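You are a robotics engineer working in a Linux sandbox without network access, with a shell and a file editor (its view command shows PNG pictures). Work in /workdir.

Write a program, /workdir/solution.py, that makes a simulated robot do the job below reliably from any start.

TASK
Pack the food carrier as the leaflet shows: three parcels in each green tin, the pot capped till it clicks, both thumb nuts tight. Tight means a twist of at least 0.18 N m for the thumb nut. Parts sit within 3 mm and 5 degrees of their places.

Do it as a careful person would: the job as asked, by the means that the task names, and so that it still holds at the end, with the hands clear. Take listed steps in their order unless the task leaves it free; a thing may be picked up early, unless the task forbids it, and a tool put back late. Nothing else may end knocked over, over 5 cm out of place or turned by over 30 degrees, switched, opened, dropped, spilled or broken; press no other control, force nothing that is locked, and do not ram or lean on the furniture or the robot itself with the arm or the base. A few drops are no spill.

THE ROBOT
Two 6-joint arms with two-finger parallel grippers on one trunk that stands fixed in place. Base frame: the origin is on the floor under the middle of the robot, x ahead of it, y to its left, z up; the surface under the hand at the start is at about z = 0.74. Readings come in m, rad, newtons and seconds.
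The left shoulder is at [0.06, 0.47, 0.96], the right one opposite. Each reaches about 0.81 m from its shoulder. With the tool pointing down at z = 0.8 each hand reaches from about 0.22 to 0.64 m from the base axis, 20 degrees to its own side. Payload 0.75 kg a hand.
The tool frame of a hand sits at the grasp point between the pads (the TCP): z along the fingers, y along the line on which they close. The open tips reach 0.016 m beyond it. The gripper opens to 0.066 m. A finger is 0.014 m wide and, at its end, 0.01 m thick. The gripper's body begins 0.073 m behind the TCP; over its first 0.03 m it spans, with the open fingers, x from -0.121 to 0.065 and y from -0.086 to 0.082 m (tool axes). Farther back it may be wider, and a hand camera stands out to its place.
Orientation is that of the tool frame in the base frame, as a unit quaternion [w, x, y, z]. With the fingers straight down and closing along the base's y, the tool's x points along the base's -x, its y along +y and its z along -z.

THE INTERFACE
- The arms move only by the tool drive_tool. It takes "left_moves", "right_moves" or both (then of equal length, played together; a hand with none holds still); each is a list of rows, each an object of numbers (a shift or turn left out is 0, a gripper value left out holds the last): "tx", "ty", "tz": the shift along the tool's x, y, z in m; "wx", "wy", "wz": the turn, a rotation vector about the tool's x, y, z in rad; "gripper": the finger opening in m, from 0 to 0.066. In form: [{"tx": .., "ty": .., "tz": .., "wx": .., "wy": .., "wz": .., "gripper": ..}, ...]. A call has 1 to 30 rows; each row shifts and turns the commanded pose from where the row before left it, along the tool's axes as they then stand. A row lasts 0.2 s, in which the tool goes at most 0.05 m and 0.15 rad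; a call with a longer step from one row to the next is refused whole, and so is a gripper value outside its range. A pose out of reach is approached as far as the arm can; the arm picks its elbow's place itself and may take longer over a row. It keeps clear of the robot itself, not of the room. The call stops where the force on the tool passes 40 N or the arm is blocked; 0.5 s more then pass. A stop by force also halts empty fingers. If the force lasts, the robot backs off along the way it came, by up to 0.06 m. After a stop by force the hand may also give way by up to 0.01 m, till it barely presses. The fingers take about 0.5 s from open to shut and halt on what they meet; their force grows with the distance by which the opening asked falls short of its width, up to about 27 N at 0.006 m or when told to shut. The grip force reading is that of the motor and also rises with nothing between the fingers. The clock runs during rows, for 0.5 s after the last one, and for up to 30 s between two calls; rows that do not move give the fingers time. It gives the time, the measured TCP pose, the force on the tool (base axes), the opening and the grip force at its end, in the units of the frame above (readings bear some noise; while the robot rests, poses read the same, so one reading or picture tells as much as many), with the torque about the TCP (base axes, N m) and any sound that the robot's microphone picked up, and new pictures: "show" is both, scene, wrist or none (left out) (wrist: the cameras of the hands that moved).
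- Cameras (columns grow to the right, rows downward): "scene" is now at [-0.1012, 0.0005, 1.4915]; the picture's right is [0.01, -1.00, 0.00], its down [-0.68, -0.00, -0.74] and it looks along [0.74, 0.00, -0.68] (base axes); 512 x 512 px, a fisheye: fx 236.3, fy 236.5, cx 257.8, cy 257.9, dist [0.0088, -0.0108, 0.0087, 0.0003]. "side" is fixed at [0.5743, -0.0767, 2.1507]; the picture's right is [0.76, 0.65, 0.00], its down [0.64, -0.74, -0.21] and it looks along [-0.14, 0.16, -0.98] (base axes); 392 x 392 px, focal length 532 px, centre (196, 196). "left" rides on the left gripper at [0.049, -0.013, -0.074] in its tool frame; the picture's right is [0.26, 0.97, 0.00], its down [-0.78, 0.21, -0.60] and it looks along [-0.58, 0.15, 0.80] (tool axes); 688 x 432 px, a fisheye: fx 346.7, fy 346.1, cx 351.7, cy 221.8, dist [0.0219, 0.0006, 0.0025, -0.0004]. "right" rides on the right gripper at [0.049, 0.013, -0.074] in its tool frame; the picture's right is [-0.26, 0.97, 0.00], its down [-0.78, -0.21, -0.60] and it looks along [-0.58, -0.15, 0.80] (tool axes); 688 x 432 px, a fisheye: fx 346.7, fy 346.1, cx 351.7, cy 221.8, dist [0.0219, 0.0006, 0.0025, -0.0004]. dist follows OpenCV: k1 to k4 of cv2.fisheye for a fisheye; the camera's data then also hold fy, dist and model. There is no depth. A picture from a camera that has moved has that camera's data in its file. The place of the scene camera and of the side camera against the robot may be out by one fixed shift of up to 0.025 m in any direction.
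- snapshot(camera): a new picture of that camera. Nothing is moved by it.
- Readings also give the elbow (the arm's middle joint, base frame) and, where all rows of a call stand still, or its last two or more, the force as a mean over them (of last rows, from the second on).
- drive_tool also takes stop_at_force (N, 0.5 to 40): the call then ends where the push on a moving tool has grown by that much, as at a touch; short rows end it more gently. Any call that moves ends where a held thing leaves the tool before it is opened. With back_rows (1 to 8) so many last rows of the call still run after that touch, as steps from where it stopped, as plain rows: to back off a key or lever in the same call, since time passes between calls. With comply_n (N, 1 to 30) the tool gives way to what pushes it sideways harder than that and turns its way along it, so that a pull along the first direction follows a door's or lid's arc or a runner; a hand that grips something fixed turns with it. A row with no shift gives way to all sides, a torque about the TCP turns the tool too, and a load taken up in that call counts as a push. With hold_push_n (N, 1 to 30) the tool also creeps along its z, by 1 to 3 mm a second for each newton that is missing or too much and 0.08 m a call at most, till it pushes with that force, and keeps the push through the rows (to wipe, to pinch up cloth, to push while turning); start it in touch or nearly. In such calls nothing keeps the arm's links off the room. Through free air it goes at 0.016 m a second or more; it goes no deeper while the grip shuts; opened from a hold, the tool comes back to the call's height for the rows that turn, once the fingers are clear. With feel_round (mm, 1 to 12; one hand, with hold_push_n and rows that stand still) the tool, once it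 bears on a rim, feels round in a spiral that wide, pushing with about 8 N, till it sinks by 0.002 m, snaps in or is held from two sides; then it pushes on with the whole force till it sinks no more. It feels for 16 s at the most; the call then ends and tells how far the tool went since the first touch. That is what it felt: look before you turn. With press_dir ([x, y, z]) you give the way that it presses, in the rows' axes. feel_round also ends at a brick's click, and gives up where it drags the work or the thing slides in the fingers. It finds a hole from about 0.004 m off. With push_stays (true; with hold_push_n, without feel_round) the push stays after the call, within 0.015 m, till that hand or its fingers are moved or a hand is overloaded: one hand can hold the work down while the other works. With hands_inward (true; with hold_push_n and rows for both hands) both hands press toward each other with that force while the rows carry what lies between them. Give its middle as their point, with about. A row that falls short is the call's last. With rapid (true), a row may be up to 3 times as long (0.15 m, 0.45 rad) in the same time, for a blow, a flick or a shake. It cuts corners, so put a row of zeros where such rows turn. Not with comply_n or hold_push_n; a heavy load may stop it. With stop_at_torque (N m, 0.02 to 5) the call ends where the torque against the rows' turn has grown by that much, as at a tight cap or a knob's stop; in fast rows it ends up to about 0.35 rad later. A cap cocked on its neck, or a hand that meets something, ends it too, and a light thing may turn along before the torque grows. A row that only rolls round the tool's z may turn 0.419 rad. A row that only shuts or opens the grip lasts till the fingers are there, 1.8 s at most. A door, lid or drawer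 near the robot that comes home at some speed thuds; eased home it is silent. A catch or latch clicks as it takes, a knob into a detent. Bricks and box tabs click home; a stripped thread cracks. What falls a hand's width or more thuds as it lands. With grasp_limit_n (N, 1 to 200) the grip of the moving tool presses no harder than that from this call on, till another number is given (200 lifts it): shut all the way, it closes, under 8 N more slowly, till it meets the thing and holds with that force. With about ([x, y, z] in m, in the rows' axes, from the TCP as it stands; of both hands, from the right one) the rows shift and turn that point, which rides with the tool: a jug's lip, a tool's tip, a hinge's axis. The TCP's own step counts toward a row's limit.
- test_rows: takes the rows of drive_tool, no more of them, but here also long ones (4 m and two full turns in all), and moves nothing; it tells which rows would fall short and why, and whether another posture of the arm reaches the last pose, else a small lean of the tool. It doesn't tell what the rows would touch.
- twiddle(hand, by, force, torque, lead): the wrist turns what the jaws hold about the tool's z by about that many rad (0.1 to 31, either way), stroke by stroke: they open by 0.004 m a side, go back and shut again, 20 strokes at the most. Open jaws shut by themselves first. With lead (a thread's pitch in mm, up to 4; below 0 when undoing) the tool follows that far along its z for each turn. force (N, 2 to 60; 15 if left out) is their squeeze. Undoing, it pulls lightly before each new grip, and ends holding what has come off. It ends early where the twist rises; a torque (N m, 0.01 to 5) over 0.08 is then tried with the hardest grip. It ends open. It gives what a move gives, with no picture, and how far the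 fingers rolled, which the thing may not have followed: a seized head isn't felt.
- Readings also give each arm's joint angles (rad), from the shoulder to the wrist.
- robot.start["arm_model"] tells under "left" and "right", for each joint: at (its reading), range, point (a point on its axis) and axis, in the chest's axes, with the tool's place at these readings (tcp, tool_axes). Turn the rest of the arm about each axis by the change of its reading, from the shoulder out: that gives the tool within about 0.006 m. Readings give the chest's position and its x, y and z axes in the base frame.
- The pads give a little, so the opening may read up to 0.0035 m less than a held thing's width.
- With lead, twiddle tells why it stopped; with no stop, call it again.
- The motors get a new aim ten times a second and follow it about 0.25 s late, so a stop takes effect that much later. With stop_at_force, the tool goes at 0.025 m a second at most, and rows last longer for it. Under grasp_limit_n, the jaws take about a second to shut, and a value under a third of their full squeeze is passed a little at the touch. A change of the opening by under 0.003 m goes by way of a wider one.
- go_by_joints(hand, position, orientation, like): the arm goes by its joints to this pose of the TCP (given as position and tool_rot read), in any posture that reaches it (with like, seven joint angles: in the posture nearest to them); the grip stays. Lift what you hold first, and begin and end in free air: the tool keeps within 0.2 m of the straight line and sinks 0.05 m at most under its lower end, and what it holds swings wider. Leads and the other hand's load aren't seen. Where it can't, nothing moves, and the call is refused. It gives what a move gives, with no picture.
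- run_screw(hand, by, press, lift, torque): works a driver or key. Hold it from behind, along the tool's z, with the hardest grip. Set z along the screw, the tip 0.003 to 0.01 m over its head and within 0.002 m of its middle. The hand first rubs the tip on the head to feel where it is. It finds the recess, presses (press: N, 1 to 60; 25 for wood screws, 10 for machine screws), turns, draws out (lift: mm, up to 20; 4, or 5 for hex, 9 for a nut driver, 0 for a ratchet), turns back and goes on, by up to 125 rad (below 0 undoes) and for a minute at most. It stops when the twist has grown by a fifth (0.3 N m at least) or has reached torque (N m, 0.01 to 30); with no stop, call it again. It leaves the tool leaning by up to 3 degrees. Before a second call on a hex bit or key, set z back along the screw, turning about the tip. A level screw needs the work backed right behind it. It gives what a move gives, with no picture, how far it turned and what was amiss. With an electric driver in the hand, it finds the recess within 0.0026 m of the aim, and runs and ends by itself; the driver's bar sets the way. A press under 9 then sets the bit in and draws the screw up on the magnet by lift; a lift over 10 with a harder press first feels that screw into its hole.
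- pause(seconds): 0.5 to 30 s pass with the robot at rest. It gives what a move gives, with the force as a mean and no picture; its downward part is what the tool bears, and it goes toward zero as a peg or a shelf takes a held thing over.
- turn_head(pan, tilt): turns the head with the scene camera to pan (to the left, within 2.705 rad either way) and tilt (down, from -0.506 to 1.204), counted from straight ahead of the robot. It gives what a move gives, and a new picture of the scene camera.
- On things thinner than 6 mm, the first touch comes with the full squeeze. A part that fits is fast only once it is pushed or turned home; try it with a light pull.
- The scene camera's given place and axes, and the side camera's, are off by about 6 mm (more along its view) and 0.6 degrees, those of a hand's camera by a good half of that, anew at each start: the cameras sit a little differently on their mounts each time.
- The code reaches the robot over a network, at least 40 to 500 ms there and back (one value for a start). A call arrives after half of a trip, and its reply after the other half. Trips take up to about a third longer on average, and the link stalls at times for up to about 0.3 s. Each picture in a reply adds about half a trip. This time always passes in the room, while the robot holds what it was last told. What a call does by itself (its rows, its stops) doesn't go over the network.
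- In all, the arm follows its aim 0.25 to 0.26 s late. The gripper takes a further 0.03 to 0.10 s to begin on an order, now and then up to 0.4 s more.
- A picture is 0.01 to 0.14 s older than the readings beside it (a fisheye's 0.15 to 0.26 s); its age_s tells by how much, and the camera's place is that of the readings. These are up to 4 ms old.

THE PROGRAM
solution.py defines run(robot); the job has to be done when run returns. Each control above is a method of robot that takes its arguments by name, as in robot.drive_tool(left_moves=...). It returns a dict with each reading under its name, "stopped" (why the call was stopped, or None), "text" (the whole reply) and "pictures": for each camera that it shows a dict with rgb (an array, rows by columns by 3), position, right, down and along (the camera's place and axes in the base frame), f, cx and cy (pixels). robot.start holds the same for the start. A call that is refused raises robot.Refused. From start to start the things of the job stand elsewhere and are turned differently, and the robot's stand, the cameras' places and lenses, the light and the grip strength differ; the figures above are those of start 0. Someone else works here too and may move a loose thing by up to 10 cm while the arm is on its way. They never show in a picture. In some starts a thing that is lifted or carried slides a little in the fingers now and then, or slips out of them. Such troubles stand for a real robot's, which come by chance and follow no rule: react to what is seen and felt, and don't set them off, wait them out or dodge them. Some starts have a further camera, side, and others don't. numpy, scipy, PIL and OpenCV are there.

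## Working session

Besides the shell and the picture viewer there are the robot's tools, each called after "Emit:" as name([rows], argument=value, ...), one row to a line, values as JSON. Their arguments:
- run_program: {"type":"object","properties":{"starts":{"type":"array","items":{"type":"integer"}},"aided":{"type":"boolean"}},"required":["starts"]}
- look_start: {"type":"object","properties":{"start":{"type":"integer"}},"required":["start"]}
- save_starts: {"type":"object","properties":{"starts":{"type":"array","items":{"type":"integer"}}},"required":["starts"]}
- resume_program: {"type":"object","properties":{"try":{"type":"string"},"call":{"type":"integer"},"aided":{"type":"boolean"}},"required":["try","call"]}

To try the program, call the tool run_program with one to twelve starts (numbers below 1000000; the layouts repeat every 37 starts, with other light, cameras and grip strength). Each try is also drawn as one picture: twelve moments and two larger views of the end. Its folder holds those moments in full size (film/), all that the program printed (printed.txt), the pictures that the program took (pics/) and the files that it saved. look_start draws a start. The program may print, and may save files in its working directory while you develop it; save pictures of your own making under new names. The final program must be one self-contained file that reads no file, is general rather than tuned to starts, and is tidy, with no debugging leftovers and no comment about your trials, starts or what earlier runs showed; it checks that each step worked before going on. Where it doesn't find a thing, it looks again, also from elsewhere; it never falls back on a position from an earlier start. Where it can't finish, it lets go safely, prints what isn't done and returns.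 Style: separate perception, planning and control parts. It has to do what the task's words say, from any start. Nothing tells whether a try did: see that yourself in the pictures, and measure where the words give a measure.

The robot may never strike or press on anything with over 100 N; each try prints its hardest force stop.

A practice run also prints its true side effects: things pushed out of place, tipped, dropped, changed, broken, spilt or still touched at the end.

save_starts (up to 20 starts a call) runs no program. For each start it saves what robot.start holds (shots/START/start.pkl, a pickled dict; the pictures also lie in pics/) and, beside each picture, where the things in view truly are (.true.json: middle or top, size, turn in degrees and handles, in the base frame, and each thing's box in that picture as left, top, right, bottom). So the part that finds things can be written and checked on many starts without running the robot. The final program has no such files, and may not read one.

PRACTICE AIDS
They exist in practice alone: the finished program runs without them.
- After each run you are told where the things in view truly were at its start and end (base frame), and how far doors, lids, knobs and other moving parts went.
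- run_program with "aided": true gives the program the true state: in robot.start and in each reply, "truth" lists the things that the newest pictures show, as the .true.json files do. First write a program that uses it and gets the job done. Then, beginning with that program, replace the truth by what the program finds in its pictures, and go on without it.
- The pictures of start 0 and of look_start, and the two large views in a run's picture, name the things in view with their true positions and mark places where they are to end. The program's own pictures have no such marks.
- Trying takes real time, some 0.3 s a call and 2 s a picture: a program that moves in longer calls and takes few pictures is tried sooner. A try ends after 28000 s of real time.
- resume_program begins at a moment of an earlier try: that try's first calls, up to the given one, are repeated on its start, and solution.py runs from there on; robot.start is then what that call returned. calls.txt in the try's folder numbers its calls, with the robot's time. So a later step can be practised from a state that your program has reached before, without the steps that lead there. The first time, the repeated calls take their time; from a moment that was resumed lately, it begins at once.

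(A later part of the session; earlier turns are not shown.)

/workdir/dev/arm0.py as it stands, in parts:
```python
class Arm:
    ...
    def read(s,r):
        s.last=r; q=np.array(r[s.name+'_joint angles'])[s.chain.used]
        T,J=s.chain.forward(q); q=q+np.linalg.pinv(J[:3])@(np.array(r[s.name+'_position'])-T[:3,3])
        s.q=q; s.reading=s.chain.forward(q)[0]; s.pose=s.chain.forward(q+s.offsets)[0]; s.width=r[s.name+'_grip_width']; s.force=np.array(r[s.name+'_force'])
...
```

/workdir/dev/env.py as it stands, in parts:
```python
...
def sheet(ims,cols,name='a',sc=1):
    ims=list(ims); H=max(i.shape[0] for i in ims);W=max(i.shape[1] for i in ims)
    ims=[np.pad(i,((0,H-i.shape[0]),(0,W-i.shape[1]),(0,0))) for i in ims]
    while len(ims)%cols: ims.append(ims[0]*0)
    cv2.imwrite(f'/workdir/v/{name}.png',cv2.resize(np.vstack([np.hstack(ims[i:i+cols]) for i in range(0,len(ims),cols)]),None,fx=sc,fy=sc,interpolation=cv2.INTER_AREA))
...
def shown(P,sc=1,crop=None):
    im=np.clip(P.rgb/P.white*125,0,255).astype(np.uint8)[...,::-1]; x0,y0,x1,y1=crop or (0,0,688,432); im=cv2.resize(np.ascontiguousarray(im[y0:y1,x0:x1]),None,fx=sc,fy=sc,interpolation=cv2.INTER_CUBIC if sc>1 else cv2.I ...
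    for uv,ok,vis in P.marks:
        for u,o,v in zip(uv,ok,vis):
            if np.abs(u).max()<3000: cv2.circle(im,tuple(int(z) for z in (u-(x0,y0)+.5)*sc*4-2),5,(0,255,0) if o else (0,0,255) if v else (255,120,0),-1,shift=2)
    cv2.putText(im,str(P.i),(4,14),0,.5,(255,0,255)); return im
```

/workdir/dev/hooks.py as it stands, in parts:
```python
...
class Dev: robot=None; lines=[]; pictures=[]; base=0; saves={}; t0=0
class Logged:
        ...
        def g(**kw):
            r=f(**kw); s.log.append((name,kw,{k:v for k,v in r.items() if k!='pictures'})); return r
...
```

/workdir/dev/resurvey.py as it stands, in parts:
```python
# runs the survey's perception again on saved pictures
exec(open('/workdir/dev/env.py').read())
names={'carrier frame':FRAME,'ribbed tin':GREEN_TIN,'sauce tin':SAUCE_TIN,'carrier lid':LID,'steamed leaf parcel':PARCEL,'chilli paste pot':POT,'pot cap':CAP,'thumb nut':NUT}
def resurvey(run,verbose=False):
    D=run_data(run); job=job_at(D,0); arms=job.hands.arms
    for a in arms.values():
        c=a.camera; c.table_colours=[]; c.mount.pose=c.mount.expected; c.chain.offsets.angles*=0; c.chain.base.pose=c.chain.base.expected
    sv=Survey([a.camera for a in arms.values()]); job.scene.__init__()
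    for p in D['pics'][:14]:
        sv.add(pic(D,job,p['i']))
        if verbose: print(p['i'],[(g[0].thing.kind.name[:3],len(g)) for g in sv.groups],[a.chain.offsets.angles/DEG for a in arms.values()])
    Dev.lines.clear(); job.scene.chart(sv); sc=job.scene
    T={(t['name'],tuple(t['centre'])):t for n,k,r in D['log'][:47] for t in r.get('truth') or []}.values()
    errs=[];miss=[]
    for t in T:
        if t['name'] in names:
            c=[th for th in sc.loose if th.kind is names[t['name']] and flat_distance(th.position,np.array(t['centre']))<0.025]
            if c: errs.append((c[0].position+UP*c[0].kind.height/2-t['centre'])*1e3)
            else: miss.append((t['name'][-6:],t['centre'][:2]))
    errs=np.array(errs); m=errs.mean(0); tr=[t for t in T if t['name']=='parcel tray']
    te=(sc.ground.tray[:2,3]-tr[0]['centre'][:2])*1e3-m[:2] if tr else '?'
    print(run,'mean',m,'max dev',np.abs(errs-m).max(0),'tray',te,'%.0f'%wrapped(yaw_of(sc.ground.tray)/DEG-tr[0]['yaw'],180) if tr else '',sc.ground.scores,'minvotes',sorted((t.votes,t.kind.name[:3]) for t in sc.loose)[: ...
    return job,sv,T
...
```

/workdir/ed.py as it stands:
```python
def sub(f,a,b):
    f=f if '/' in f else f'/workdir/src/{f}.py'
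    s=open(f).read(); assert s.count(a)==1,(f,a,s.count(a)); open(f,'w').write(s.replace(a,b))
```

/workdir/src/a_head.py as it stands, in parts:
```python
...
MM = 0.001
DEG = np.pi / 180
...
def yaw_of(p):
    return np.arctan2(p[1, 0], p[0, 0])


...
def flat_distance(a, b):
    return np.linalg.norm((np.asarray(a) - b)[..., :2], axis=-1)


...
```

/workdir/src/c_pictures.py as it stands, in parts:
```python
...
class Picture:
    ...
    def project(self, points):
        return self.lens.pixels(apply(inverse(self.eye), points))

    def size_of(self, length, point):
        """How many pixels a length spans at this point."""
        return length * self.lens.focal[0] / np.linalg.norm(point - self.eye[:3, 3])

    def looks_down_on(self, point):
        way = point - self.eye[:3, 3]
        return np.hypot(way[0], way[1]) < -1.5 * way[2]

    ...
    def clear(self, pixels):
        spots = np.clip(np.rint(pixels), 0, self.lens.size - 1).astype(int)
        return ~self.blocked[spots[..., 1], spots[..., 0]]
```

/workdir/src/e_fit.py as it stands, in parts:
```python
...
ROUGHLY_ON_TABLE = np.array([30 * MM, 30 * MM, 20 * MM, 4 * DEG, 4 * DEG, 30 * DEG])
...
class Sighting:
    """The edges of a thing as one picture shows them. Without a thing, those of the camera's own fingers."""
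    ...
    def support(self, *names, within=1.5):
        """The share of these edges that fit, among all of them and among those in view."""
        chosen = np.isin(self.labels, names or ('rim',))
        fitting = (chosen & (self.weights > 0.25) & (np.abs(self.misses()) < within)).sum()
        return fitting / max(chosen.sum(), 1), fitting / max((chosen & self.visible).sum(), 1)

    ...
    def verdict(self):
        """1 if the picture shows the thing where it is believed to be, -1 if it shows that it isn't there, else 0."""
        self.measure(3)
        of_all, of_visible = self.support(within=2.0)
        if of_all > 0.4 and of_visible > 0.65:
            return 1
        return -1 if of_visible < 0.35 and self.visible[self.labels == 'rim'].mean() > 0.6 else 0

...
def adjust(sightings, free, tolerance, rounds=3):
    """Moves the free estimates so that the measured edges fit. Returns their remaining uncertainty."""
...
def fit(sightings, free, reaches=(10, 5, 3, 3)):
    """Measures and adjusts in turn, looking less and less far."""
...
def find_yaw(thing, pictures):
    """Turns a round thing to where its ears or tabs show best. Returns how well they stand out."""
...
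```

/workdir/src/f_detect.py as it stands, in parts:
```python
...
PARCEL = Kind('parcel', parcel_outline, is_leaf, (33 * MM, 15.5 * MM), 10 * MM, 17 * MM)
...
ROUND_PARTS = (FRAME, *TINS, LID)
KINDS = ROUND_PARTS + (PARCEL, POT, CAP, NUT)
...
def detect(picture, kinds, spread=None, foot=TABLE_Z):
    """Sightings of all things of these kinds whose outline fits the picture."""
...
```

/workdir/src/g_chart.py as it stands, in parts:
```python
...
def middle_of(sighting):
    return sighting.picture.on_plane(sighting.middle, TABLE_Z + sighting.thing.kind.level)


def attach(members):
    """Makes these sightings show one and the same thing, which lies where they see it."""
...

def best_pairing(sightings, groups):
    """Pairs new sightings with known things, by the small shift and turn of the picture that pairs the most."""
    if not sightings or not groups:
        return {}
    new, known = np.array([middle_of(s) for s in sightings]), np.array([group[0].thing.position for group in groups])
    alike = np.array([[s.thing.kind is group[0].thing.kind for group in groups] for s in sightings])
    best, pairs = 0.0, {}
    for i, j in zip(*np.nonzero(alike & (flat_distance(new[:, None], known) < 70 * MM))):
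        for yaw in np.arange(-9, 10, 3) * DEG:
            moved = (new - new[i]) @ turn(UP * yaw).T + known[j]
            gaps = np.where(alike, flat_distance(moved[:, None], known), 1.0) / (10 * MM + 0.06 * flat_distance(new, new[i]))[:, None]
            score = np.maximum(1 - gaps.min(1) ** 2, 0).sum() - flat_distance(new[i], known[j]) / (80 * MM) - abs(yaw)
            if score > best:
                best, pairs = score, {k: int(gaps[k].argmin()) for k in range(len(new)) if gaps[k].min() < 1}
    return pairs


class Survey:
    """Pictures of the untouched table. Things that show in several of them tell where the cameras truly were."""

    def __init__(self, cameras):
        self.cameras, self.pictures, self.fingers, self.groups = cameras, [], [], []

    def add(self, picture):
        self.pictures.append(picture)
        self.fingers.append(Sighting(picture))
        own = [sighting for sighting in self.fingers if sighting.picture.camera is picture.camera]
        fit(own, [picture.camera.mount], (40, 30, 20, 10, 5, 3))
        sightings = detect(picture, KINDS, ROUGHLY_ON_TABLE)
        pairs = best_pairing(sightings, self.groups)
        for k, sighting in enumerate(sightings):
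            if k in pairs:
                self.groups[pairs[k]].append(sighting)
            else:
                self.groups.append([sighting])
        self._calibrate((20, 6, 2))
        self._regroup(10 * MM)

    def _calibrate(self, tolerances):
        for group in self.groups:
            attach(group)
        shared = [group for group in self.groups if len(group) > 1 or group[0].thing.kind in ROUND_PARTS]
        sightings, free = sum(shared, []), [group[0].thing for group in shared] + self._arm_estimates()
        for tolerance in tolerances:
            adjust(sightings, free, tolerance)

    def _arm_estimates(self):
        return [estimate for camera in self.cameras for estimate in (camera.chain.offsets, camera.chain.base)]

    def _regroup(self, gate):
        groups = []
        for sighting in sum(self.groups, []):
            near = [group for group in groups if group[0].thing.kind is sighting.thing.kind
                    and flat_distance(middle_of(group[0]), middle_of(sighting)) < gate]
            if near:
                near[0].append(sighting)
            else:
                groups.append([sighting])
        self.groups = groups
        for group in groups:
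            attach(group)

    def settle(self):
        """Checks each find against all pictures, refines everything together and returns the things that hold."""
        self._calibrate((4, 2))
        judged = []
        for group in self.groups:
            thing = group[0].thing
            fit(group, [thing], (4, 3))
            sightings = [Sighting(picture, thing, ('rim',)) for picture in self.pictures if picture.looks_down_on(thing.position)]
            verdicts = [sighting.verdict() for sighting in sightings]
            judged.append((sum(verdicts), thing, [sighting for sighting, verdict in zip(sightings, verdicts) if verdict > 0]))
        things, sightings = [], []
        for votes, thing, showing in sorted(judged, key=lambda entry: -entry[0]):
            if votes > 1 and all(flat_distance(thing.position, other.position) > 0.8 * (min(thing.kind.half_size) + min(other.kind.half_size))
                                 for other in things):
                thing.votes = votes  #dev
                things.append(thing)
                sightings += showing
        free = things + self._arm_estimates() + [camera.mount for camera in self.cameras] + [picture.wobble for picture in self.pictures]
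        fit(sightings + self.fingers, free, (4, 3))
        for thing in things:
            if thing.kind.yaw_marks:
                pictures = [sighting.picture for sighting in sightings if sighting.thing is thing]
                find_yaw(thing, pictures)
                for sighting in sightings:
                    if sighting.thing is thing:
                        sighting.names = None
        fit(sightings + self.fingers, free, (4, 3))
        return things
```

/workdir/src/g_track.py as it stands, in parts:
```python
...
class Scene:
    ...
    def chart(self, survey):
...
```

```bash
cd /workdir && export OMP_NUM_THREADS=1 OPENBLAS_NUM_THREADS=1; cp -r src src_v27; cat > /tmp/e.py <<'E'
import sys; sys.path.insert(0,'/workdir')
from ed import sub
sub('g_chart','''    """Pictures of the untouched table. Things that show in several of them tell where the cameras truly were."""

    def __init__(self, cameras):
        self.cameras, self.pictures, self.fingers, self.groups = cameras, [], [], []

    def add(self, picture):
        self.pictures.append(picture)
        self.fingers.append(Sighting(picture))
        own = [sighting for sighting in self.fingers if sighting.picture.camera is picture.camera]
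        fit(own, [picture.camera.mount], (40, 30, 20, 10, 5, 3))
        sightings = detect(picture, KINDS, ROUGHLY_ON_TABLE)
        pairs = best_pairing(sightings, self.groups)
        for k, sighting in enumerate(sightings):
            if k in pairs:
                self.groups[pairs[k]].append(sighting)
            else:
                self.groups.append([sighting])
        self._calibrate((20, 6, 2))
        self._regroup(10 * MM)
''','''    """Pictures of the untouched table. Things that show in several of them tell where the cameras truly were.

    The sightings of one thing make a group. Each arm is calibrated by itself before its groups are joined to the other's.
    """

    def __init__(self, cameras):
        self.cameras, self.pictures, self.fingers = cameras, [], []
        self.groups = {camera: [] for camera in cameras}

    def add(self, picture):
        self.pictures.append(picture)
        self.fingers.append(Sighting(picture))
        own = [sighting for sighting in self.fingers if sighting.picture.camera is picture.camera]
        fit(own, [picture.camera.mount], (40, 30, 20, 10, 5, 3))
        found = [[sighting] for sighting in detect(picture, KINDS, ROUGHLY_ON_TABLE)]
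        self.groups[picture.camera] = self._joined(self.groups[picture.camera], found, 70 * MM)

    def _joined(self, known, new, farthest):
        pairs = best_pairing([group[0] for group in new], known, farthest)
        groups = [group + sum((new[k] for k in pairs if pairs[k] == j), []) for j, group in enumerate(known)]
        groups += [group for k, group in enumerate(new) if k not in pairs]
        self._calibrate(groups, (20, 6, 2))
        return regrouped(sum(groups, []), 10 * MM)
''')
sub('g_chart','''    def _calibrate(self, tolerances):
        for group in self.groups:
            attach(group)
        shared = [group for group in self.groups if len(group) > 1 or group[0].thing.kind in ROUND_PARTS]
        sightings, free = sum(shared, []), [group[0].thing for group in shared] + self._arm_estimates()
        for tolerance in tolerances:
            adjust(sightings, free, tolerance)

    def _arm_estimates(self):
        return [estimate for camera in self.cameras for estimate in (camera.chain.offsets, camera.chain.base)]

    def _regroup(self, gate):
        groups = []
        for sighting in sum(self.groups, []):
            near = [group for group in groups if group[0].thing.kind is sighting.thing.kind
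                    and flat_distance(middle_of(group[0]), middle_of(sighting)) < gate]
            if near:
                near[0].append(sighting)
            else:
                groups.append([sighting])
        self.groups = groups
        for group in groups:
            attach(group)
''','''    def _calibrate(self, groups, tolerances):
        for group in groups:
            attach(group)
        shared = [group for group in groups if len(group) > 1 or group[0].thing.kind in ROUND_PARTS]
        sightings = sum(shared, [])
        cameras = [camera for camera in self.cameras if any(sighting.picture.camera is camera for sighting in sightings)]
        for tolerance in tolerances if sightings else ():
            adjust(sightings, [group[0].thing for group in shared] + arm_estimates(cameras), tolerance)
''')
sub('g_chart','''        self._calibrate((4, 2))
        judged = []
        for group in self.groups:''','''        groups, judged = self._joined(*self.groups.values(), 35 * MM), []
        self._calibrate(groups, (4, 2))
        self.all = groups  #dev
        for group in groups:''')
sub('g_chart','things + self._arm_estimates() +','things + arm_estimates(self.cameras) +')
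sub('g_chart','def best_pairing(sightings, groups):','''def regrouped(sightings, gate):
    """Groups of those sightings that show a thing of one kind at one spot."""
    groups = []
    for sighting in sightings:
        near = [group for group in groups if group[0].thing.kind is sighting.thing.kind
                and flat_distance(middle_of(group[0]), middle_of(sighting)) < gate]
        if near:
            near[0].append(sighting)
        else:
            groups.append([sighting])
    for group in groups:
        attach(group)
    return groups


def arm_estimates(cameras):
    return [estimate for camera in cameras for estimate in (camera.chain.offsets, camera.chain.base)]


def best_pairing(sightings, groups, farthest):''')
sub('g_chart','known) < 70 * MM','known) < farthest')
sub('/workdir/dev/resurvey.py',"for g in sv.groups]","for g in sum(sv.groups.values(),[])]")
sub('/workdir/dev/resurvey.py',"    Dev.lines.clear(); job.scene.chart(sv)","""    own=[]
    for gs in sv.groups.values():
        e=[min(((g[0].thing.position-t['centre'])[:2]*1e3 for n,k,r in D['log'][:47] for t in r.get('truth') or [] if names.get(t['name']) is g[0].thing.kind),key=np.linalg.norm) for g in gs if len(g)>1]
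        own.append((len(e),np.median(e,0)))
    Dev.lines.clear(); job.scene.chart(sv)""")
sub('/workdir/dev/resurvey.py',"print(run,'mean'","print(run,*[f'{n}{e}' for n,e in own],'mean'")
E
python3 /tmp/e.py; (python3 dev/resurvey.py 27_122 27_20{0..4} > /tmp/o1 2>&1 &  python3 dev/resurvey.py 27_20{5..9} 27_210 >/tmp/o2 2>&1; wait); cat /tmp/o1 /tmp/o2 | cut -c1-250
```

```text
27_122 4[8.4 1.5] 12[ 10. -12.] mean [ 5.2 -6.6 -0.2] max dev [5.1 2.2 0.3] tray [-2.2  1.6] -3 [0.68, 0.71] minvotes [(2, 'gre'), (4, 'gre')] extra 0  
27_200 7[ 1.2 -7.4] 11[-0.5  9.3] mean [ 3.2 -3.  -0.2] max dev [2.  1.6 0.3] tray [-2.2 -2. ] 2 [0.82, 0.73] minvotes [(3, 'par'), (4, 'gre')] extra 0  
27_201 6[-10.8  -4.7] 11[-1.   8.2] mean [-1.7  0.1 -0.2] max dev [1.9 1.2 0.4] tray [-3.3 -2.1] 0 [0.72, 0.67] minvotes [(2, 'thu'), (3, 'par')] extra 0  
27_202 6[-1.9 -5.6] 12[-5.  10.9] mean [ 1.6 -1.5 -0.2] max dev [0.8 0.4 0.3] tray [-5.6 -3.5] 1 [0.71, 0.72] minvotes [(4, 'gre'), (4, 'par')] extra 0  
27_203 12[ 6.1 -3.7] 10[14.7  0.4] mean [10.6 -0.1 -0.2] max dev [0.5 0.5 0.3] tray [-5.6 -1.9] 0 [0.73, 0.71] minvotes [(2, 'gre'), (4, 'gre')] extra 0 MISSED [('parcel', [0.239, 0.177])]
27_204 7[ -8.6 -10.6] 12[0.7 0.1] mean [-2.6 -2.7 -0.2] max dev [3.1 1.2 0.4] tray [ 0.6 -1.3] -1 [0.85, 0.66] minvotes [(2, 'par'), (4, 'gre')] extra 0  
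27_205 9[3.3 2.2] 12[-0.7  2.2] mean [ 0.7  0.5 -0.2] max dev [0.6 0.7 0.5] tray [ 2.3 -0.5] -1 [0.77, 0.74] minvotes [(3, 'gre'), (3, 'thu')] extra 0  
27_206 8[ 6.1 -8.1] 12[-5.6 11.3] mean [ 6.2 -0.4 -0.2] max dev [1.1 0.9 0.5] tray [-4.2  0.4] -3 [0.73, 0.66] minvotes [(3, 'gre'), (3, 'par')] extra 0  
27_207 6[-6.1  0.4] 12[-6.6  5.3] mean [-5.   1.9 -0.2] max dev [1.8 1.  0.4] tray [1.  1.1] 0 [0.75, 0.71] minvotes [(2, 'par'), (2, 'pot')] extra 0  
27_208 8[-9.3 -5.9] 12[-2.3  3. ] mean [-4.3 -1.7 -0.2] max dev [1.1 0.7 0.6] tray [ 0.3 -1.3] -1 [0.78, 0.73] minvotes [(2, 'gre'), (5, 'gre')] extra 0  
27_209 6[0.8 4.9] 11[-16.9  17.7] mean [-2.2  4.7 -0.2] max dev [4.1 2.4 0.3] tray [-4.8 -0.7] 0 [0.79, 0.77] minvotes [(2, 'par'), (3, 'gre')] extra 0  
27_210 4[-8.3 -4.7] 12[-10.2  10.6] mean [-6.3  2.5 -0.2] max dev [2.6 0.8 0.4] tray [-0.7 -1.5] 1 [0.75, 0.7] minvotes [(2, 'par'), (3, 'thu')] extra 0  
```

```bash
cd /workdir && export OMP_NUM_THREADS=1 OPENBLAS_NUM_THREADS=1; python3 -c "
from ed import sub
sub('g_chart','35 * MM), []','45 * MM), []')"; cat > /tmp/a.py <<'E'
__file__='x'
exec(open('/workdir/dev/resurvey.py').read())
np.set_printoptions(precision=3)
job,sv,T=resurvey('27_203')
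for t in T: print(t['name'][-6:],t['centre'],t.get('yaw'),end='; ')
print()
for g in sv.all:
    if g[0].thing.kind is PARCEL: print(g[0].thing.kind.name,np.round(g[0].thing.position,3),[s.picture.i for s in g],getattr(g[0].thing,'votes',None))
ims=[]
for P in sv.pictures:
    u=P.project(np.array([.239,.177,.755])); 
    if 0<u[0]<688 and 0<u[1]<432:
        x,y=int(np.clip(u[0]-100,0,488)),int(np.clip(u[1]-100,0,232)); ims.append(shown(P,1.5,(x,y,x+200,y+200)))
sheet(ims,4)
E
python3 /tmp/a.py 2>&1 | cut -c1-900 | tail -60; grep -n "def verdict" -A14 src/e_fit.py; grep -n "def looks_down_on" -A6 src/c_pictures.py
```

```text
27_203 12[ 6.139 -3.71 ] 10[14.713  0.39 ] mean [10.61  -0.137 -0.207] max dev [0.483 0.485 0.304] tray [-5.61  -1.863] 0 [0.73, 0.71] minvotes [(2, 'gre'), (4, 'gre')] extra 0 MISSED [('parcel', [0.239, 0.177])]
 frame [0.31, 0.339, 0.809] -89.0; ed tin [0.297, 0.657, 0.759] -114.0; parcel [0.239, 0.177, 0.753] -87.0; parcel [0.299, 0.177, 0.753] -94.0; parcel [0.359, 0.177, 0.753] -88.0; ed tin [0.485, 0.651, 0.759] 88.0; parcel [0.398, -0.018, 0.749] 167.0; parcel [0.299, 0.083, 0.753] -86.0; parcel [0.359, 0.083, 0.753] -92.0; ce tin [0.468, 0.4, 0.759] -91.0; te pot [0.271, -0.059, 0.753] 152.0; er lid [0.482, 0.165, 0.762] -91.0; ot cap [0.358, -0.126, 0.745] 163.0; mb nut [0.542, 0.018, 0.748] -14.0; mb nut [0.453, -0.082, 0.748] 156.0; l tray [0.299, 0.13, 0.745] -90.0; ss leg [0.454, -0.325, 0.79] -90.0; eaflet [0.651, 0.32, 0.873] -90.0; ss leg [0.454, -0.275, 0.79] -90.0; cradle [0.3, -0.29, 0.748] -90.0; 
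parcel [0.246 0.179 0.744] [5, 11, 20, 37] None
parcel [ 0.409 -0.018  0.74 ] [5, 14, 28, 34, 37, 40, 43] 7
parcel [0.37  0.176 0.744] [5, 8, 14, 20, 23, 37, 40, 43] 7
parcel [0.31  0.083 0.744] [5, 8, 14, 20, 23, 28, 37, 40, 43] 9
parcel [0.307 0.088 0.739] [28] None
parcel [0.37  0.083 0.744] [5, 8, 14, 20, 23, 28, 34, 34, 37, 40, 43] 10
parcel [0.31  0.176 0.744] [5, 8, 11, 14, 20, 23, 37, 40, 43] 7
104:    def verdict(self):
105-        """1 if the picture shows the thing where it is believed to be, -1 if it shows that it isn't there, else 0."""
106-        self.measure(3)
107-        of_all, of_visible = self.support(within=2.0)
108-        if of_all > 0.4 and of_visible > 0.65:
109-            return 1
110-        return -1 if of_visible < 0.35 and self.visible[self.labels == 'rim'].mean() > 0.6 else 0
111-
112-    def equations(self, tolerance):
113-        """The normal equations for a step of the thing; each curve may look a little fat or thin as a whole."""
114-        picture, placed = self.picture, self.placed
115-        points = apply(placed, self.points)
116-        pixels = picture.project(points[:, None] + np.eye(4, 3) * 1e-5)
117-        slopes = ((pixels[:, :3] - pixels[:, 3:]) * self.normals[:, None]).sum(2) / 1e-5
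118-        misses = ((pixels[:, 3] - self.spots) * self.normals).sum(1)
116:    def looks_down_on(self, point):
117-        way = point - self.eye[:3, 3]
118-        return np.hypot(way[0], way[1]) < -1.5 * way[2]
119-
120-    def on_plane(self, pixels, z):
121-        eye = self.eye
122-        rays = self.lens.rays(np.asarray(pixels, float)) @ eye[:3, :3].T
```

View /workdir/v/a.png

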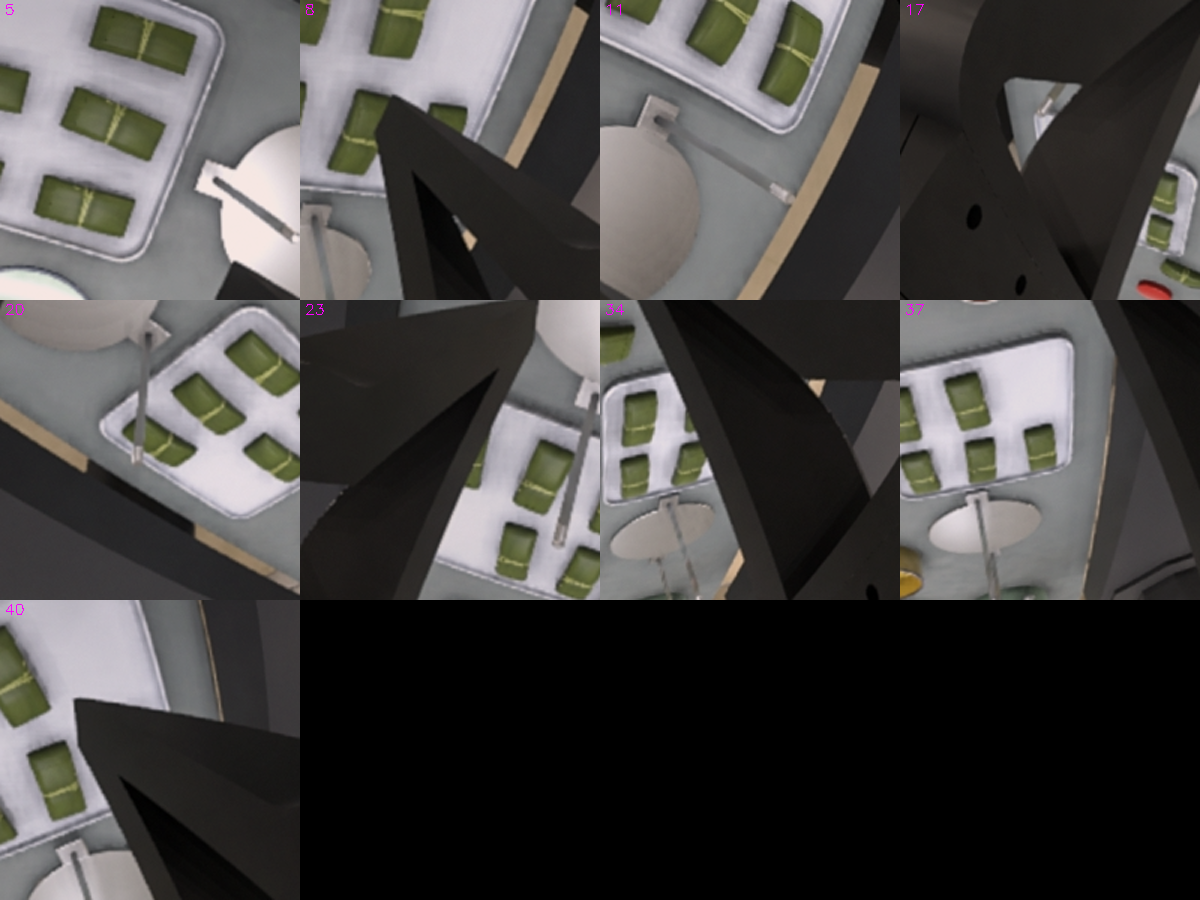

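```bash
cd /workdir && export OMP_NUM_THREADS=1 OPENBLAS_NUM_THREADS=1; cat >> /tmp/a.py <<'E'
g=min(sv.all,key=lambda g:flat_distance(g[0].thing.position,np.array([.246,.179,0]))); th=g[0].thing
print('yaw',yaw_of(th.pose)/DEG,th.position)
for P in sv.pictures:
    s=Sighting(P,th,('rim',)); print(P.i,P.looks_down_on(th.position),s.verdict(),np.round(s.support(within=2.0),2),round(s.visible.mean(),2),round(P.size_of(1*MM,th.position),2))
E
python3 /tmp/a.py 2>&1 | tail -15; sed -n 1,103p src/e_fit.py; sed -n 118,200p src/e_fit.py
```

```text
yaw 93.36380625779785 [0.246 0.179 0.744]
5 True -1 [0.02 0.02] 0.94 0.96
8 True 0 [0.17 0.65] 0.27 0.87
11 True 0 [0.47 0.47] 1.0 0.87
14 True 0 [0.27 0.77] 0.34 0.77
17 False 0 [0. 0.] 0.05 0.58
20 True 0 [0.47 0.47] 1.0 0.74
23 True 0 [0.17 1.1 ] 0.16 0.87
28 True 0 [0. 0.] 0.0 0.59
31 False 0 [0. 0.] 0.0 0.64
34 False 0 [0. 0.] 0.0 0.58
37 False 1 [0.66 0.66] 1.0 0.65
40 True 0 [0. 0.] 0.0 0.89
43 True 0 [0.05 0.3 ] 0.16 0.86
46 True 0 [0. 0.] 0.0 0.81


# ======================================================================================
# Perception: fitting outlines to pictures
# ======================================================================================

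ON_TABLE = np.array([30 * MM, 30 * MM, 0.3 * MM, 0.1 * DEG, 0.1 * DEG, 30 * DEG])
ON_TABLE_OR_TRAY = np.array([30 * MM, 30 * MM, 3 * MM, 0.1 * DEG, 0.1 * DEG, 30 * DEG])
ROUGHLY_ON_TABLE = np.array([30 * MM, 30 * MM, 20 * MM, 4 * DEG, 4 * DEG, 30 * DEG])


class Thing(Estimate):
    """A part, and where it is believed to be."""

    def __init__(self, kind, expected, spread=ON_TABLE):
        super().__init__(expected, spread)
        self.kind = kind

    @property
    def position(self):
        return self.pose[:3, 3]

    def curves(self, picture, names=None):
        eye = apply(inverse(self.pose), picture.eye[:3, 3])
        return [c for c in self.kind.outline(eye) if len(c.points) and (names is None or c.name in names)]


class Group(Estimate):
    """Things that move as one, about a pivot."""

    def __init__(self, things, pivot, spread):
        super().__init__(pose(pivot), spread)
        self.members = [(thing, inverse(self.pose) @ thing.pose) for thing in things]

    def move(self, step):
        super().move(step)
        for thing, offset in self.members:
            thing.pose = self.pose @ offset


def edge_profiles(picture, placed, curve, steps):
    """The fall of the curve's channel across it, at these steps along its normals in the picture."""
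    spots = picture.project(apply(placed, curve.points))
    ahead = unit(picture.project(apply(placed, curve.points + curve.tangents * 0.1 * MM)) - spots)
    normals = ahead[:, ::-1] * (-1, 1)
    wide = np.r_[steps[0] - 1, steps[0] - 0.5, steps, steps[-1] + 0.5, steps[-1] + 1]
    colours, clear = picture.sample(spots[:, None] + normals[:, None] * wide[None, :, None])
    values = colours @ np.array(Picture.CHANNELS[curve.channel])
    if curve.channel in ('red', 'leaf', 'brassy'):
        values /= colours.mean(-1) + 0.15
    if curve.channel == 'leaf':
        values = np.maximum(values, 0)
    if curve.channel == 'dark':
        return spots, normals, (values[:, :-4] - values[:, 4:]) * (values[:, :-4] > -0.6) / (0.5 - values[:, :-4])
    return spots, normals, np.where(clear[:, 2:-2], values[:, :-4] - values[:, 4:], np.nan)


class Sighting:
    """The edges of a thing as one picture shows them. Without a thing, those of the camera's own fingers."""

    EDGE_NOISE, EDGE_BIAS = 0.6, 0.3

    def __init__(self, picture, thing=None, names=None, group=None):
        self.picture, self.thing, self.names, self.group = picture, thing, names, group

    @property
    def placed(self):
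        return self.thing.pose if self.thing else self.picture.tool

    def measure(self, reach):
        """Looks for each edge up to so many pixels from where it should be."""
        picture, placed = self.picture, self.placed
        curves = self.thing.curves(picture, self.names) if self.thing else finger_outline(picture.opening)
        found = []
        for group, curve in enumerate(curves):
            span = min(reach, max(2.0, picture.size_of(curve.reach, apply(placed, curve.points[0]))))
            steps = np.arange(-np.ceil(span) - 1, np.ceil(span) + 1.1, 0.5)
            spots, normals, falls = edge_profiles(picture, placed, curve, steps)
            rows, visible = np.arange(len(spots)), np.isfinite(falls[:, len(steps) // 2])
            best = 2 + np.argmax(np.nan_to_num(falls * (1 - 0.4 * (steps / (span + 1)) ** 2))[:, 2:-2], 1)
            around = np.stack([falls[rows, best + k] for k in (-2, 0, 2)])
            low, peak, high = np.nan_to_num(around)
            good = np.isfinite(around).all(0) & (peak > curve.contrast / 2) & (peak >= low) & (peak >= high)
            offsets = steps[best] + np.clip((high - low) / (2 * (2 * peak - low - high) + 1e-9), -0.5, 0.5)
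            weights = good * np.clip(peak / curve.contrast, 0, 1) ** 2
            found.append((curve.points, spots + normals * offsets[:, None], normals, weights, visible,
                          np.full(len(rows), group), np.full(len(rows), curve.name)))
        self.points, self.spots, self.normals, self.weights, self.visible, self.groups, self.labels = (np.concatenate(f) for f in zip(*found))

    def misses(self):
        """How many pixels each edge should lie outside of where it was seen."""
        return ((self.picture.project(apply(self.placed, self.points)) - self.spots) * self.normals).sum(1)

    def support(self, *names, within=1.5):
        """The share of these edges that fit, among all of them and among those in view."""
        chosen = np.isin(self.labels, names or ('rim',))
        fitting = (chosen & (self.weights > 0.25) & (np.abs(self.misses()) < within)).sum()
        return fitting / max(chosen.sum(), 1), fitting / max((chosen & self.visible).sum(), 1)

    def quality(self):
        """The share of all edges that fit, with the close fits counting most."""
        return np.mean((self.weights > 0.25) * np.exp(-(self.misses() / 1.5) ** 2))

        misses = ((pixels[:, 3] - self.spots) * self.normals).sum(1)
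        weights = self.weights / (1 + (misses / tolerance) ** 2) ** 2 / (self.EDGE_NOISE * max(1, tolerance / 2)) ** 2
        rows = np.c_[slopes, np.cross(points - placed[:3, 3], slopes), misses]
        normal = rows.T @ (rows * weights[:, None])
        for group in np.unique(self.groups):
            share = weights * (self.groups == group)
            normal -= np.outer(share @ rows, share @ rows) / (share.sum() + self.EDGE_BIAS ** -2)
        return normal[:6, :6], normal[:6, 6]

    def links(self):
        """For each estimate that matters here, the step of the thing that would look like its own step."""
        picture, origin = self.picture, self.placed[:3, 3]
        tool, jacobian = picture.arm_state()

        def seen_from(pivot):
            matrix = -np.eye(6)
            matrix[:3, 3:] = np.cross(np.eye(3), origin - pivot)
            return matrix

        links = [(picture.camera.mount, seen_from(picture.eye[:3, 3]) @ np.kron(np.eye(2), tool[:3, :3]))]
        if self.thing:
            at_tool = seen_from(tool[:3, 3])
            chain = picture.camera.chain
            links += [(self.thing, np.eye(6)), (picture.wobble, at_tool), (chain.offsets, at_tool @ jacobian), (chain.base, seen_from(chain.shoulder))]
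        if self.group:
            links.append((self.group, -seen_from(self.group.pose[:3, 3])))
        return links


def adjust(sightings, free, tolerance, rounds=3):
    """Moves the free estimates so that the measured edges fit. Returns their remaining uncertainty."""
    place = {id(estimate): slice(6 * k, 6 * k + 6) for k, estimate in enumerate(free)}
    trust = np.concatenate([estimate.spread for estimate in free]) ** -2.0
    for _ in range(rounds):
        matrix, slope = np.diag(trust), trust * np.concatenate([estimate.error() for estimate in free])
        for sighting in sightings:
            normal, pull = sighting.equations(tolerance)
            links = [(place[id(estimate)], link) for estimate, link in sighting.links() if id(estimate) in place]
            for rows, left in links:
                slope[rows] += left.T @ pull
                for columns, right in links:
                    matrix[rows, columns] += left.T @ normal @ right
        step = -np.linalg.solve(matrix, slope)
        for estimate in free:
            estimate.move(step[place[id(estimate)]])
    return np.sqrt(np.diag(np.linalg.inv(matrix))).reshape(-1, 6)


def fit(sightings, free, reaches=(10, 5, 3, 3)):
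    """Measures and adjusts in turn, looking less and less far."""
    for reach in reaches:
        for sighting in sightings:
            sighting.measure(reach)
        doubt = adjust(sightings, free, max(1.2, reach * 0.6) if reach > 3 else 1.2)
    return doubt


def find_yaw(thing, pictures):
    """Turns a round thing to where its ears or tabs show best. Returns how well they stand out."""
    angles = np.arange(0, np.pi, 2 * DEG)
    scores, counts = np.zeros(len(angles)), np.zeros(len(angles))
    for picture in pictures:
        eye = picture.eye[:3, 3]
        for k, angle in enumerate(angles):
            placed = thing.pose @ upright(0, 0, 0, angle)
            curves = [c for c in thing.kind.outline(apply(inverse(placed), eye)) if c.name in thing.kind.yaw_marks]
            merged = Curve('', *joined(*((c.points, c.tangents) for c in curves)), 'bright', 0.1)
            falls = edge_profiles(picture, placed, merged, np.arange(-1, 1.1, 0.5))[2].mean(1)
            scores[k] += np.nansum(np.tanh(falls / merged.contrast))
            counts[k] += np.isfinite(falls).sum()
    scores /= counts + 20
    thing.pose = thing.expected = thing.pose @ upright(0, 0, 0, angles[np.argmax(scores)])
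    return scores.max()
```

```bash
cd /workdir && export OMP_NUM_THREADS=1 OPENBLAS_NUM_THREADS=1; cat > /tmp/e.py <<'E'
s=open('/workdir/src/g_chart.py').read()
i=s.index('    def settle(self):')
s=s[:i]+'''    def _judged(self, groups):
        """The things that hold when they are checked against all pictures, and the sightings that bear them out."""
        judged = []
        for group in groups:
            thing = group[0].thing
            fit(group, [thing], (6, 4, 3))
            sightings = [Sighting(picture, thing, ('rim',)) for picture in self.pictures if picture.looks_down_on(thing.position)]
            verdicts = [sighting.verdict() for sighting in sightings]
            votes = sum(verdicts) + len({sighting.picture for sighting in group}) / 2
            judged.append((votes, thing, [sighting for sighting, verdict in zip(sightings, verdicts) if verdict > 0]))
        things, sightings = [], []
        for votes, thing, showing in sorted(judged, key=lambda entry: -entry[0]):
            if votes > 2 and all(flat_distance(thing.position, other.position) > 0.8 * (min(thing.kind.half_size) + min(other.kind.half_size))
                                 for other in things):
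                thing.votes = votes  #dev
                things.append(thing)
                sightings += showing
        return things, sightings

    def _refine(self, things, sightings):
        free = things + arm_estimates(self.cameras) + [camera.mount for camera in self.cameras] + [picture.wobble for picture in self.pictures]
        fit(sightings + self.fingers, free, (4, 3))

    def settle(self):
        """Joins what both arms have seen, refines everything together and returns the things that hold, the surest first."""
        groups = self._joined(*self.groups.values(), 45 * MM)
        self._calibrate(groups, (4, 2))
        self.all = groups  #dev
        for _ in range(2):
            things, sightings = self._judged(groups)
            self._refine(things, sightings)
        for thing in things:
            if thing.kind.yaw_marks:
                find_yaw(thing, [sighting.picture for sighting in sightings if sighting.thing is thing])
        self._refine(things, [Sighting(s.picture, s.thing, None if s.thing.kind.yaw_marks else s.names) for s in sightings])
        return things
'''
open('/workdir/src/g_chart.py','w').write(s)
E
python3 /tmp/e.py; time (python3 dev/resurvey.py 27_122 27_20{0..4} > /tmp/o1 2>&1 &  python3 dev/resurvey.py 27_20{5..9} 27_210 >/tmp/o2 2>&1; wait); cat /tmp/o1 /tmp/o2 | cut -c1-250
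```

```text
27_122 4[8.4 1.5] 12[ 10. -12.] mean [ 4.9 -6.5 -0.2] max dev [5.4 2.2 0.4] tray [-1.9  1.5] -3 [0.67, 0.71] minvotes [(5.0, 'yel'), (6.0, 'gre')] extra 0  
27_200 7[ 1.2 -7.4] 11[-0.5  9.3] mean [ 3.3 -3.  -0.2] max dev [1.9 1.6 0.3] tray [-2.3 -2. ] 2 [0.83, 0.73] minvotes [(5.0, 'par'), (5.5, 'gre')] extra 0  
27_201 6[-10.8  -4.7] 11[-1.   8.2] mean [-1.6  0.1 -0.2] max dev [1.8 1.2 0.4] tray [-3.4 -2.1] 0 [0.72, 0.67] minvotes [(3.0, 'thu'), (4.5, 'par')] extra 0  
27_202 6[-1.9 -5.6] 12[-5.  10.9] mean [ 1.6 -1.5 -0.2] max dev [0.8 0.4 0.4] tray [-5.6 -3.5] 1 [0.71, 0.72] minvotes [(5.5, 'par'), (6.0, 'pot')] extra 0  
27_203 12[ 6.1 -3.7] 10[14.7  0.4] mean [10.5 -0.1 -0.2] max dev [0.7 0.6 0.3] tray [-5.5 -1.9] 0 [0.74, 0.71] minvotes [(4.5, 'gre'), (5.0, 'par')] extra 0  
27_204 7[ -8.6 -10.6] 12[0.7 0.1] mean [-2.6 -2.7 -0.2] max dev [3.1 1.2 0.4] tray [ 0.6 -1.3] -1 [0.85, 0.66] minvotes [(4.0, 'par'), (6.0, 'gre')] extra 0  
27_205 9[3.3 2.2] 12[-0.7  2.2] mean [ 0.7  0.6 -0.2] max dev [0.6 0.7 0.4] tray [ 2.3 -0.6] -1 [0.77, 0.74] minvotes [(4.5, 'thu'), (6.0, 'gre')] extra 0  
27_206 8[ 6.1 -8.1] 12[-5.6 11.3] mean [ 6.1 -0.3 -0.2] max dev [1.  0.8 0.5] tray [-4.1  0.3] -3 [0.74, 0.67] minvotes [(4.5, 'pot'), (6.0, 'gre')] extra 0  
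27_207 6[-6.1  0.4] 12[-6.6  5.3] mean [-5.   1.9 -0.2] max dev [1.8 1.  0.4] tray [1.  1.1] 0 [0.75, 0.71] minvotes [(3.0, 'par'), (3.0, 'pot')] extra 0  
27_208 8[-9.3 -5.9] 12[-2.3  3. ] mean [-4.3 -1.6 -0.2] max dev [1.1 0.6 0.6] tray [ 0.3 -1.4] -1 [0.78, 0.73] minvotes [(3.0, 'gre'), (7.0, 'yel')] extra 0  
27_209 6[0.8 4.9] 11[-16.9  17.7] mean [-2.2  4.9 -0.2] max dev [4.2 2.4 0.3] tray [-4.8 -0.9] 0 [0.79, 0.77] minvotes [(3.0, 'par'), (5.0, 'thu')] extra 0  
27_210 4[-8.3 -4.7] 12[-10.2  10.6] mean [-6.2  2.7 -0.2] max dev [2.8 0.9 0.4] tray [-0.8 -1.7] 1 [0.75, 0.7] minvotes [(3.0, 'par'), (4.5, 'thu')] extra 0  
real	4m34.144s
user	8m50.072s
sys	0m4.330s
```

```bash
cd /workdir && grep -n "test " runs/026_start112/notes.txt | grep -v "test ok" | cut -c1-420 | awk 'NR%12==1' | head -8; grep -h "test " runs/02[3-6]*/notes.txt | grep -v "test ok" | sed 's/^ *[0-9]* //; s/[0-9.]\+/N/g' | cut -c1-200 | sort | uniq -c | sort -rn | head -12; cat dev/layouts.py; cat dev/survey_only.py; cat start0/pics/000_scene.json | head -30
```

```text
219:135 test left hand would fall short: row 20, 21, 22 (row 20: the arm would meet the robot's body; short by 0.021 m and 0.0 rad; no clear posture reaches the last pose from here; it does with the tool turned by [-0.035, 0.262, 0.0] rad about the base axes)
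248:160 test left hand would fall short: row 28, 29, 30 (row 28: the arm would meet the robot's body; short by 0.019 m and 0.0 rad; no clear posture reaches the last pose from here; it does with the tool turned by [-0.035, 0.262, 0.0] rad about the base axes)
282:189 test left hand would fall short: row 28, 29, 30 (row 28: the arm would meet the robot's body; short by 0.02 m and 0.0 rad; no clear posture reaches the last pose from here; it does with the tool turned by [-0.035, 0.262, 0.0] rad about the base axes)
294:201 test left hand would fall short: row 28, 29, 30 (row 28: the arm would meet the robot's body; short by 0.022 m and 0.0 rad; no clear posture reaches the last pose from here; it does with the tool turned by [-0.017, 0.262, 0.017] rad about the base axes)
308:215 test right hand would fall short: row 27, 28, 29, 30 (row 27: the arm would meet the robot's body; short by 0.021 m and 0.0 rad; no clear posture reaches the last pose from here; it does with the tool turned by [0.175, 0.209, 0.0] rad about the base axes)
326:233 test left hand would fall short: row 26, 27, 28, 29, 30 (row 26: the arm would meet the robot's body; short by 0.009 m and 0.0 rad; no clear posture reaches the last pose from here; it does with the tool turned by [-0.052, 0.524, 0.017] rad about the base axes)
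338:245 test left hand would fall short: row 26, 27, 28, 29, 30 (row 26: the arm would meet the robot's body; short by 0.007 m and 0.0 rad; no clear posture reaches the last pose from here; it does with the tool turned by [-0.052, 0.524, 0.052] rad about the base axes)
352:259 test right hand would fall short: row 27, 28, 29, 30 (row 27: the arm would meet the robot's body; short by 0.021 m and 0.0 rad; no clear posture reaches the last pose from here; it does with the tool turned by [0.157, 0.209, -0.017] rad about the base axes)
    125 test left hand would fall short: row N, N, N (row N: the arm would meet the robot's body; short by N m and N rad; no clear posture reaches the last pose from here; it does with the tool turned by [-N,
    118 test left hand would fall short: row N, N, N, N, N (row N: the arm would meet the robot's body; short by N m and N rad; no clear posture reaches the last pose from here; it does with the tool turned b
     65 test right hand would fall short: row N, N, N, N (row N: the arm would meet the robot's body; short by N m and N rad; no clear posture reaches the last pose from here; it does with the tool turned by 
     42 test left hand would fall short: row N, N, N, N (row N: the arm would meet the robot's body; short by N m and N rad; no clear posture reaches the last pose from here; it does with the tool turned by [
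     36 test left hand would fall short: row N, N, N, N (row N: the arm would meet the robot's body; short by N m and N rad; no clear posture reaches the last pose from here)
     33 test left hand would fall short: row N, N, N, N, N (row N: the arm would meet the robot's body; short by N m and N rad; no clear posture reaches the last pose from here)
     28 test right hand would fall short: row N, N, N (row N: the arm would meet the robot's body; short by N m and N rad; no clear posture reaches the last pose from here; it does with the tool turned by [N,
     14 test right hand would fall short: row N, N, N, N (row N: the arm would meet the robot's body; short by N m and N rad; no clear posture reaches the last pose from here)
     14 test left hand would fall short: row N, N, N, N, N, N (row N: the arm would meet the robot's body; short by N m and N rad; no clear posture reaches the last pose from here)
     10 test right hand would fall short: row N, N, N, N, N (row N: the arm would meet the robot's body; short by N m and N rad; no clear posture reaches the last pose from here; it does with the tool turned 
      3 test right hand would fall short: row N, N, N, N, N (row N: the arm would meet the robot's body; short by N m and N rad; no clear posture reaches the last pose from here)
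      3 test left hand would fall short: row N, N (row N: the arm would meet the robot's body; short by N m and N rad; no clear posture reaches the last pose from here; it does with the tool turned by [-N, N,
# plans the whole job on the true layouts
exec(open('/workdir/dev/env.py').read())
import json,re
names={'carrier frame':FRAME,'ribbed tin':GREEN_TIN,'sauce tin':SAUCE_TIN,'carrier lid':LID,'steamed leaf parcel':PARCEL,'chilli paste pot':POT,'pot cap':CAP,'thumb nut':NUT}
D=run_data('23_9')
def layout(s):
    T={}
    for f in glob.glob(f'/workdir/shots/{s}/pics/*.true.json'):
        d=json.load(open(f)); d=d if isinstance(d,list) else d.get('things',d)
        for t in d: T[(t['name'],tuple(np.round(t['centre'],3)))]=t
    job=job_at(D,60); sc=job.scene; sc.carrier=[]
    sc.loose=[Thing(names[t['name']],upright(*t['centre'][:2],t['centre'][2]-names[t['name']].height/2,t['yaw']*DEG)) for t in T.values() if t['name'] in names]
    for t in sc.loose: t.pose=at_height(t.pose,TABLE_Z+(4*MM if t.position[2]>0.742 and t.kind not in ROUND_PARTS else 0))
    fr=[t for t in sc.loose if t.kind is FRAME][0]; lid=[t for t in sc.loose if t.kind is LID][0]; yel=[t for t in sc.loose if t.kind is SAUCE_TIN][0]
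    tray=[t for t in T.values() if t['name']=='parcel tray']; g=sc.ground
    g.tray=upright(*tray[0]['centre'][:2],TABLE_Z,np.pi/2) if tray else upright(*(fr.position[:2]+(0.02,-0.24)),TABLE_Z,np.pi/2)
    g.leaflet=upright(max(lid.position[0],yel.position[0])+0.072,g.tray[1,3]+0.2,TABLE_Z)
    g.bare=((g.spots[...,0]>g.tray[0,3]-0.11)&(g.spots[...,1]>g.tray[1,3]-0.42)&(g.spots[...,1]<fr.position[1]+0.36))*1.0
    g.flat=g._flat_ground(sc.loose); sc.pack(fr)
    return job
def plan(job,kind,seat,lift,opening,steepest=np.pi):
    h=job.hands; sc=job.scene; thing=job.next_part(kind); t0=time.time()
    room=Room(sc.ground,sc.tiers if kind not in ROUND_PARTS else [sc.frame],seat.base.position)
    pl=h.planner.placings(kind,seat.poses(lift),room,opening,steepest); out=''
    for k in range(5):
        trs=h.planner.transfers(thing,pl,h.room(thing,thing.position),h.free_spots(thing))
        if not trs or h.planner.is_far(thing):
            pull=h.planner.pull(thing,h.room(thing,thing.position),sc.ground)
            if pull: out+=f'PULL{pull[0][0]}{np.linalg.norm(pull[1])*1e3:.0f}^'+f"{tilt_of(h.planner.touch(pull[0],thing.position+UP*0.017,h.room(thing))[1])/DEG:.0f}"; thing.pose=shifted(thing.pose,pull[1]); continue
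        if not trs: out+=f'NONE{thing.position[:2]*1e3}y{yaw_of(thing.pose)/DEG:.0f}'; break
        t=trs[0]; out+=f"{t.arm[0] if t.is_relay else 'D'}{t.cost:.0f}"+('!' if t.cost>15 else '')+(f'^{tilt_of(t.grip)/DEG:.0f}' if tilt_of(t.grip)>29*DEG else '')
        if not t.is_relay: break
        thing.pose=t.goal
    else: out+='LOOP'
    thing.pose=seat.poses()[0]; sc.pack(thing); job.slow=max(getattr(job,'slow',0),time.time()-t0)
    return kind.name[:3]+':'+out
def whole(job):
    sc=job.scene; o=[]
    for n in range(2):
        o.append(plan(job,GREEN_TIN,Seat(GREEN_TIN,sc.frame,pose(UP*sc.next_tier_height)),0,20*MM))
        for lane in (0,-1,1): o.append(plan(job,PARCEL,Seat(PARCEL,sc.tiers[-1],pose((0,lane*LANE_PITCH,TIN_FLOOR_Z))),12.5*MM if lane else 6*MM if n==0 else 3*MM,32*MM,11*DEG))
    o.append(plan(job,SAUCE_TIN,Seat(SAUCE_TIN,sc.frame,pose(UP*sc.next_tier_height)),0,20*MM))
    o.append(plan(job,POT,Seat(POT,sc.tiers[-1],pose(UP*TIN_FLOOR_Z)),0.5*MM,57*MM,21*DEG))
    o.append(plan(job,CAP,Seat(CAP,sc.carrier[-1],pose(UP*CAP_SEAT_Z)),0,64*MM,21*DEG))
    o.append(plan(job,LID,Seat(LID,sc.frame,pose(UP*sc.next_tier_height)),0,20*MM))
    for side in (-1,1): o.append(plan(job,NUT,Seat(NUT,sc.frame,pose((side*S.rod_x,0,NUT_START_Z))),0,36*MM,1*DEG))
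    return o
for s in map(int,sys.argv[1:]):
    job=layout(s); o=whole(job); print(s,f'{job.slow:.0f}s',' '.join(x for x in o if re.search('NONE|LOOP|!|\\^',x)),flush=True)

def body(robot):
    job=Job(robot); checkpoint('begin',job)
    job.hands.survey(); checkpoint('surveyed',job)
    sc=job.scene; note('ground',sc.ground.scores,sc.ground.tray[:2,3]*1e3,yaw_of(sc.ground.tray)/DEG,sc.ground.leaflet[:2,3]*1e3)
    print({k.name:n-sum(t.kind is k for t in sc.loose) for k,n in NEEDED.items() if n!=sum(t.kind is k for t in sc.loose)})
{"position": [-0.1012, 0.0005, 1.4915], "right": [0.005, -1.0, 0.0], "down": [-0.6778, -0.0034, -0.7352], "along": [0.7352, 0.0037, -0.6778], "f": 236.3, "cx": 257.8, "cy": 257.9, "fy": 236.5, "dist": [0.0088, -0.0108, 0.0087, 0.0003], "model": "fisheye", "age_s": 0.185}
```

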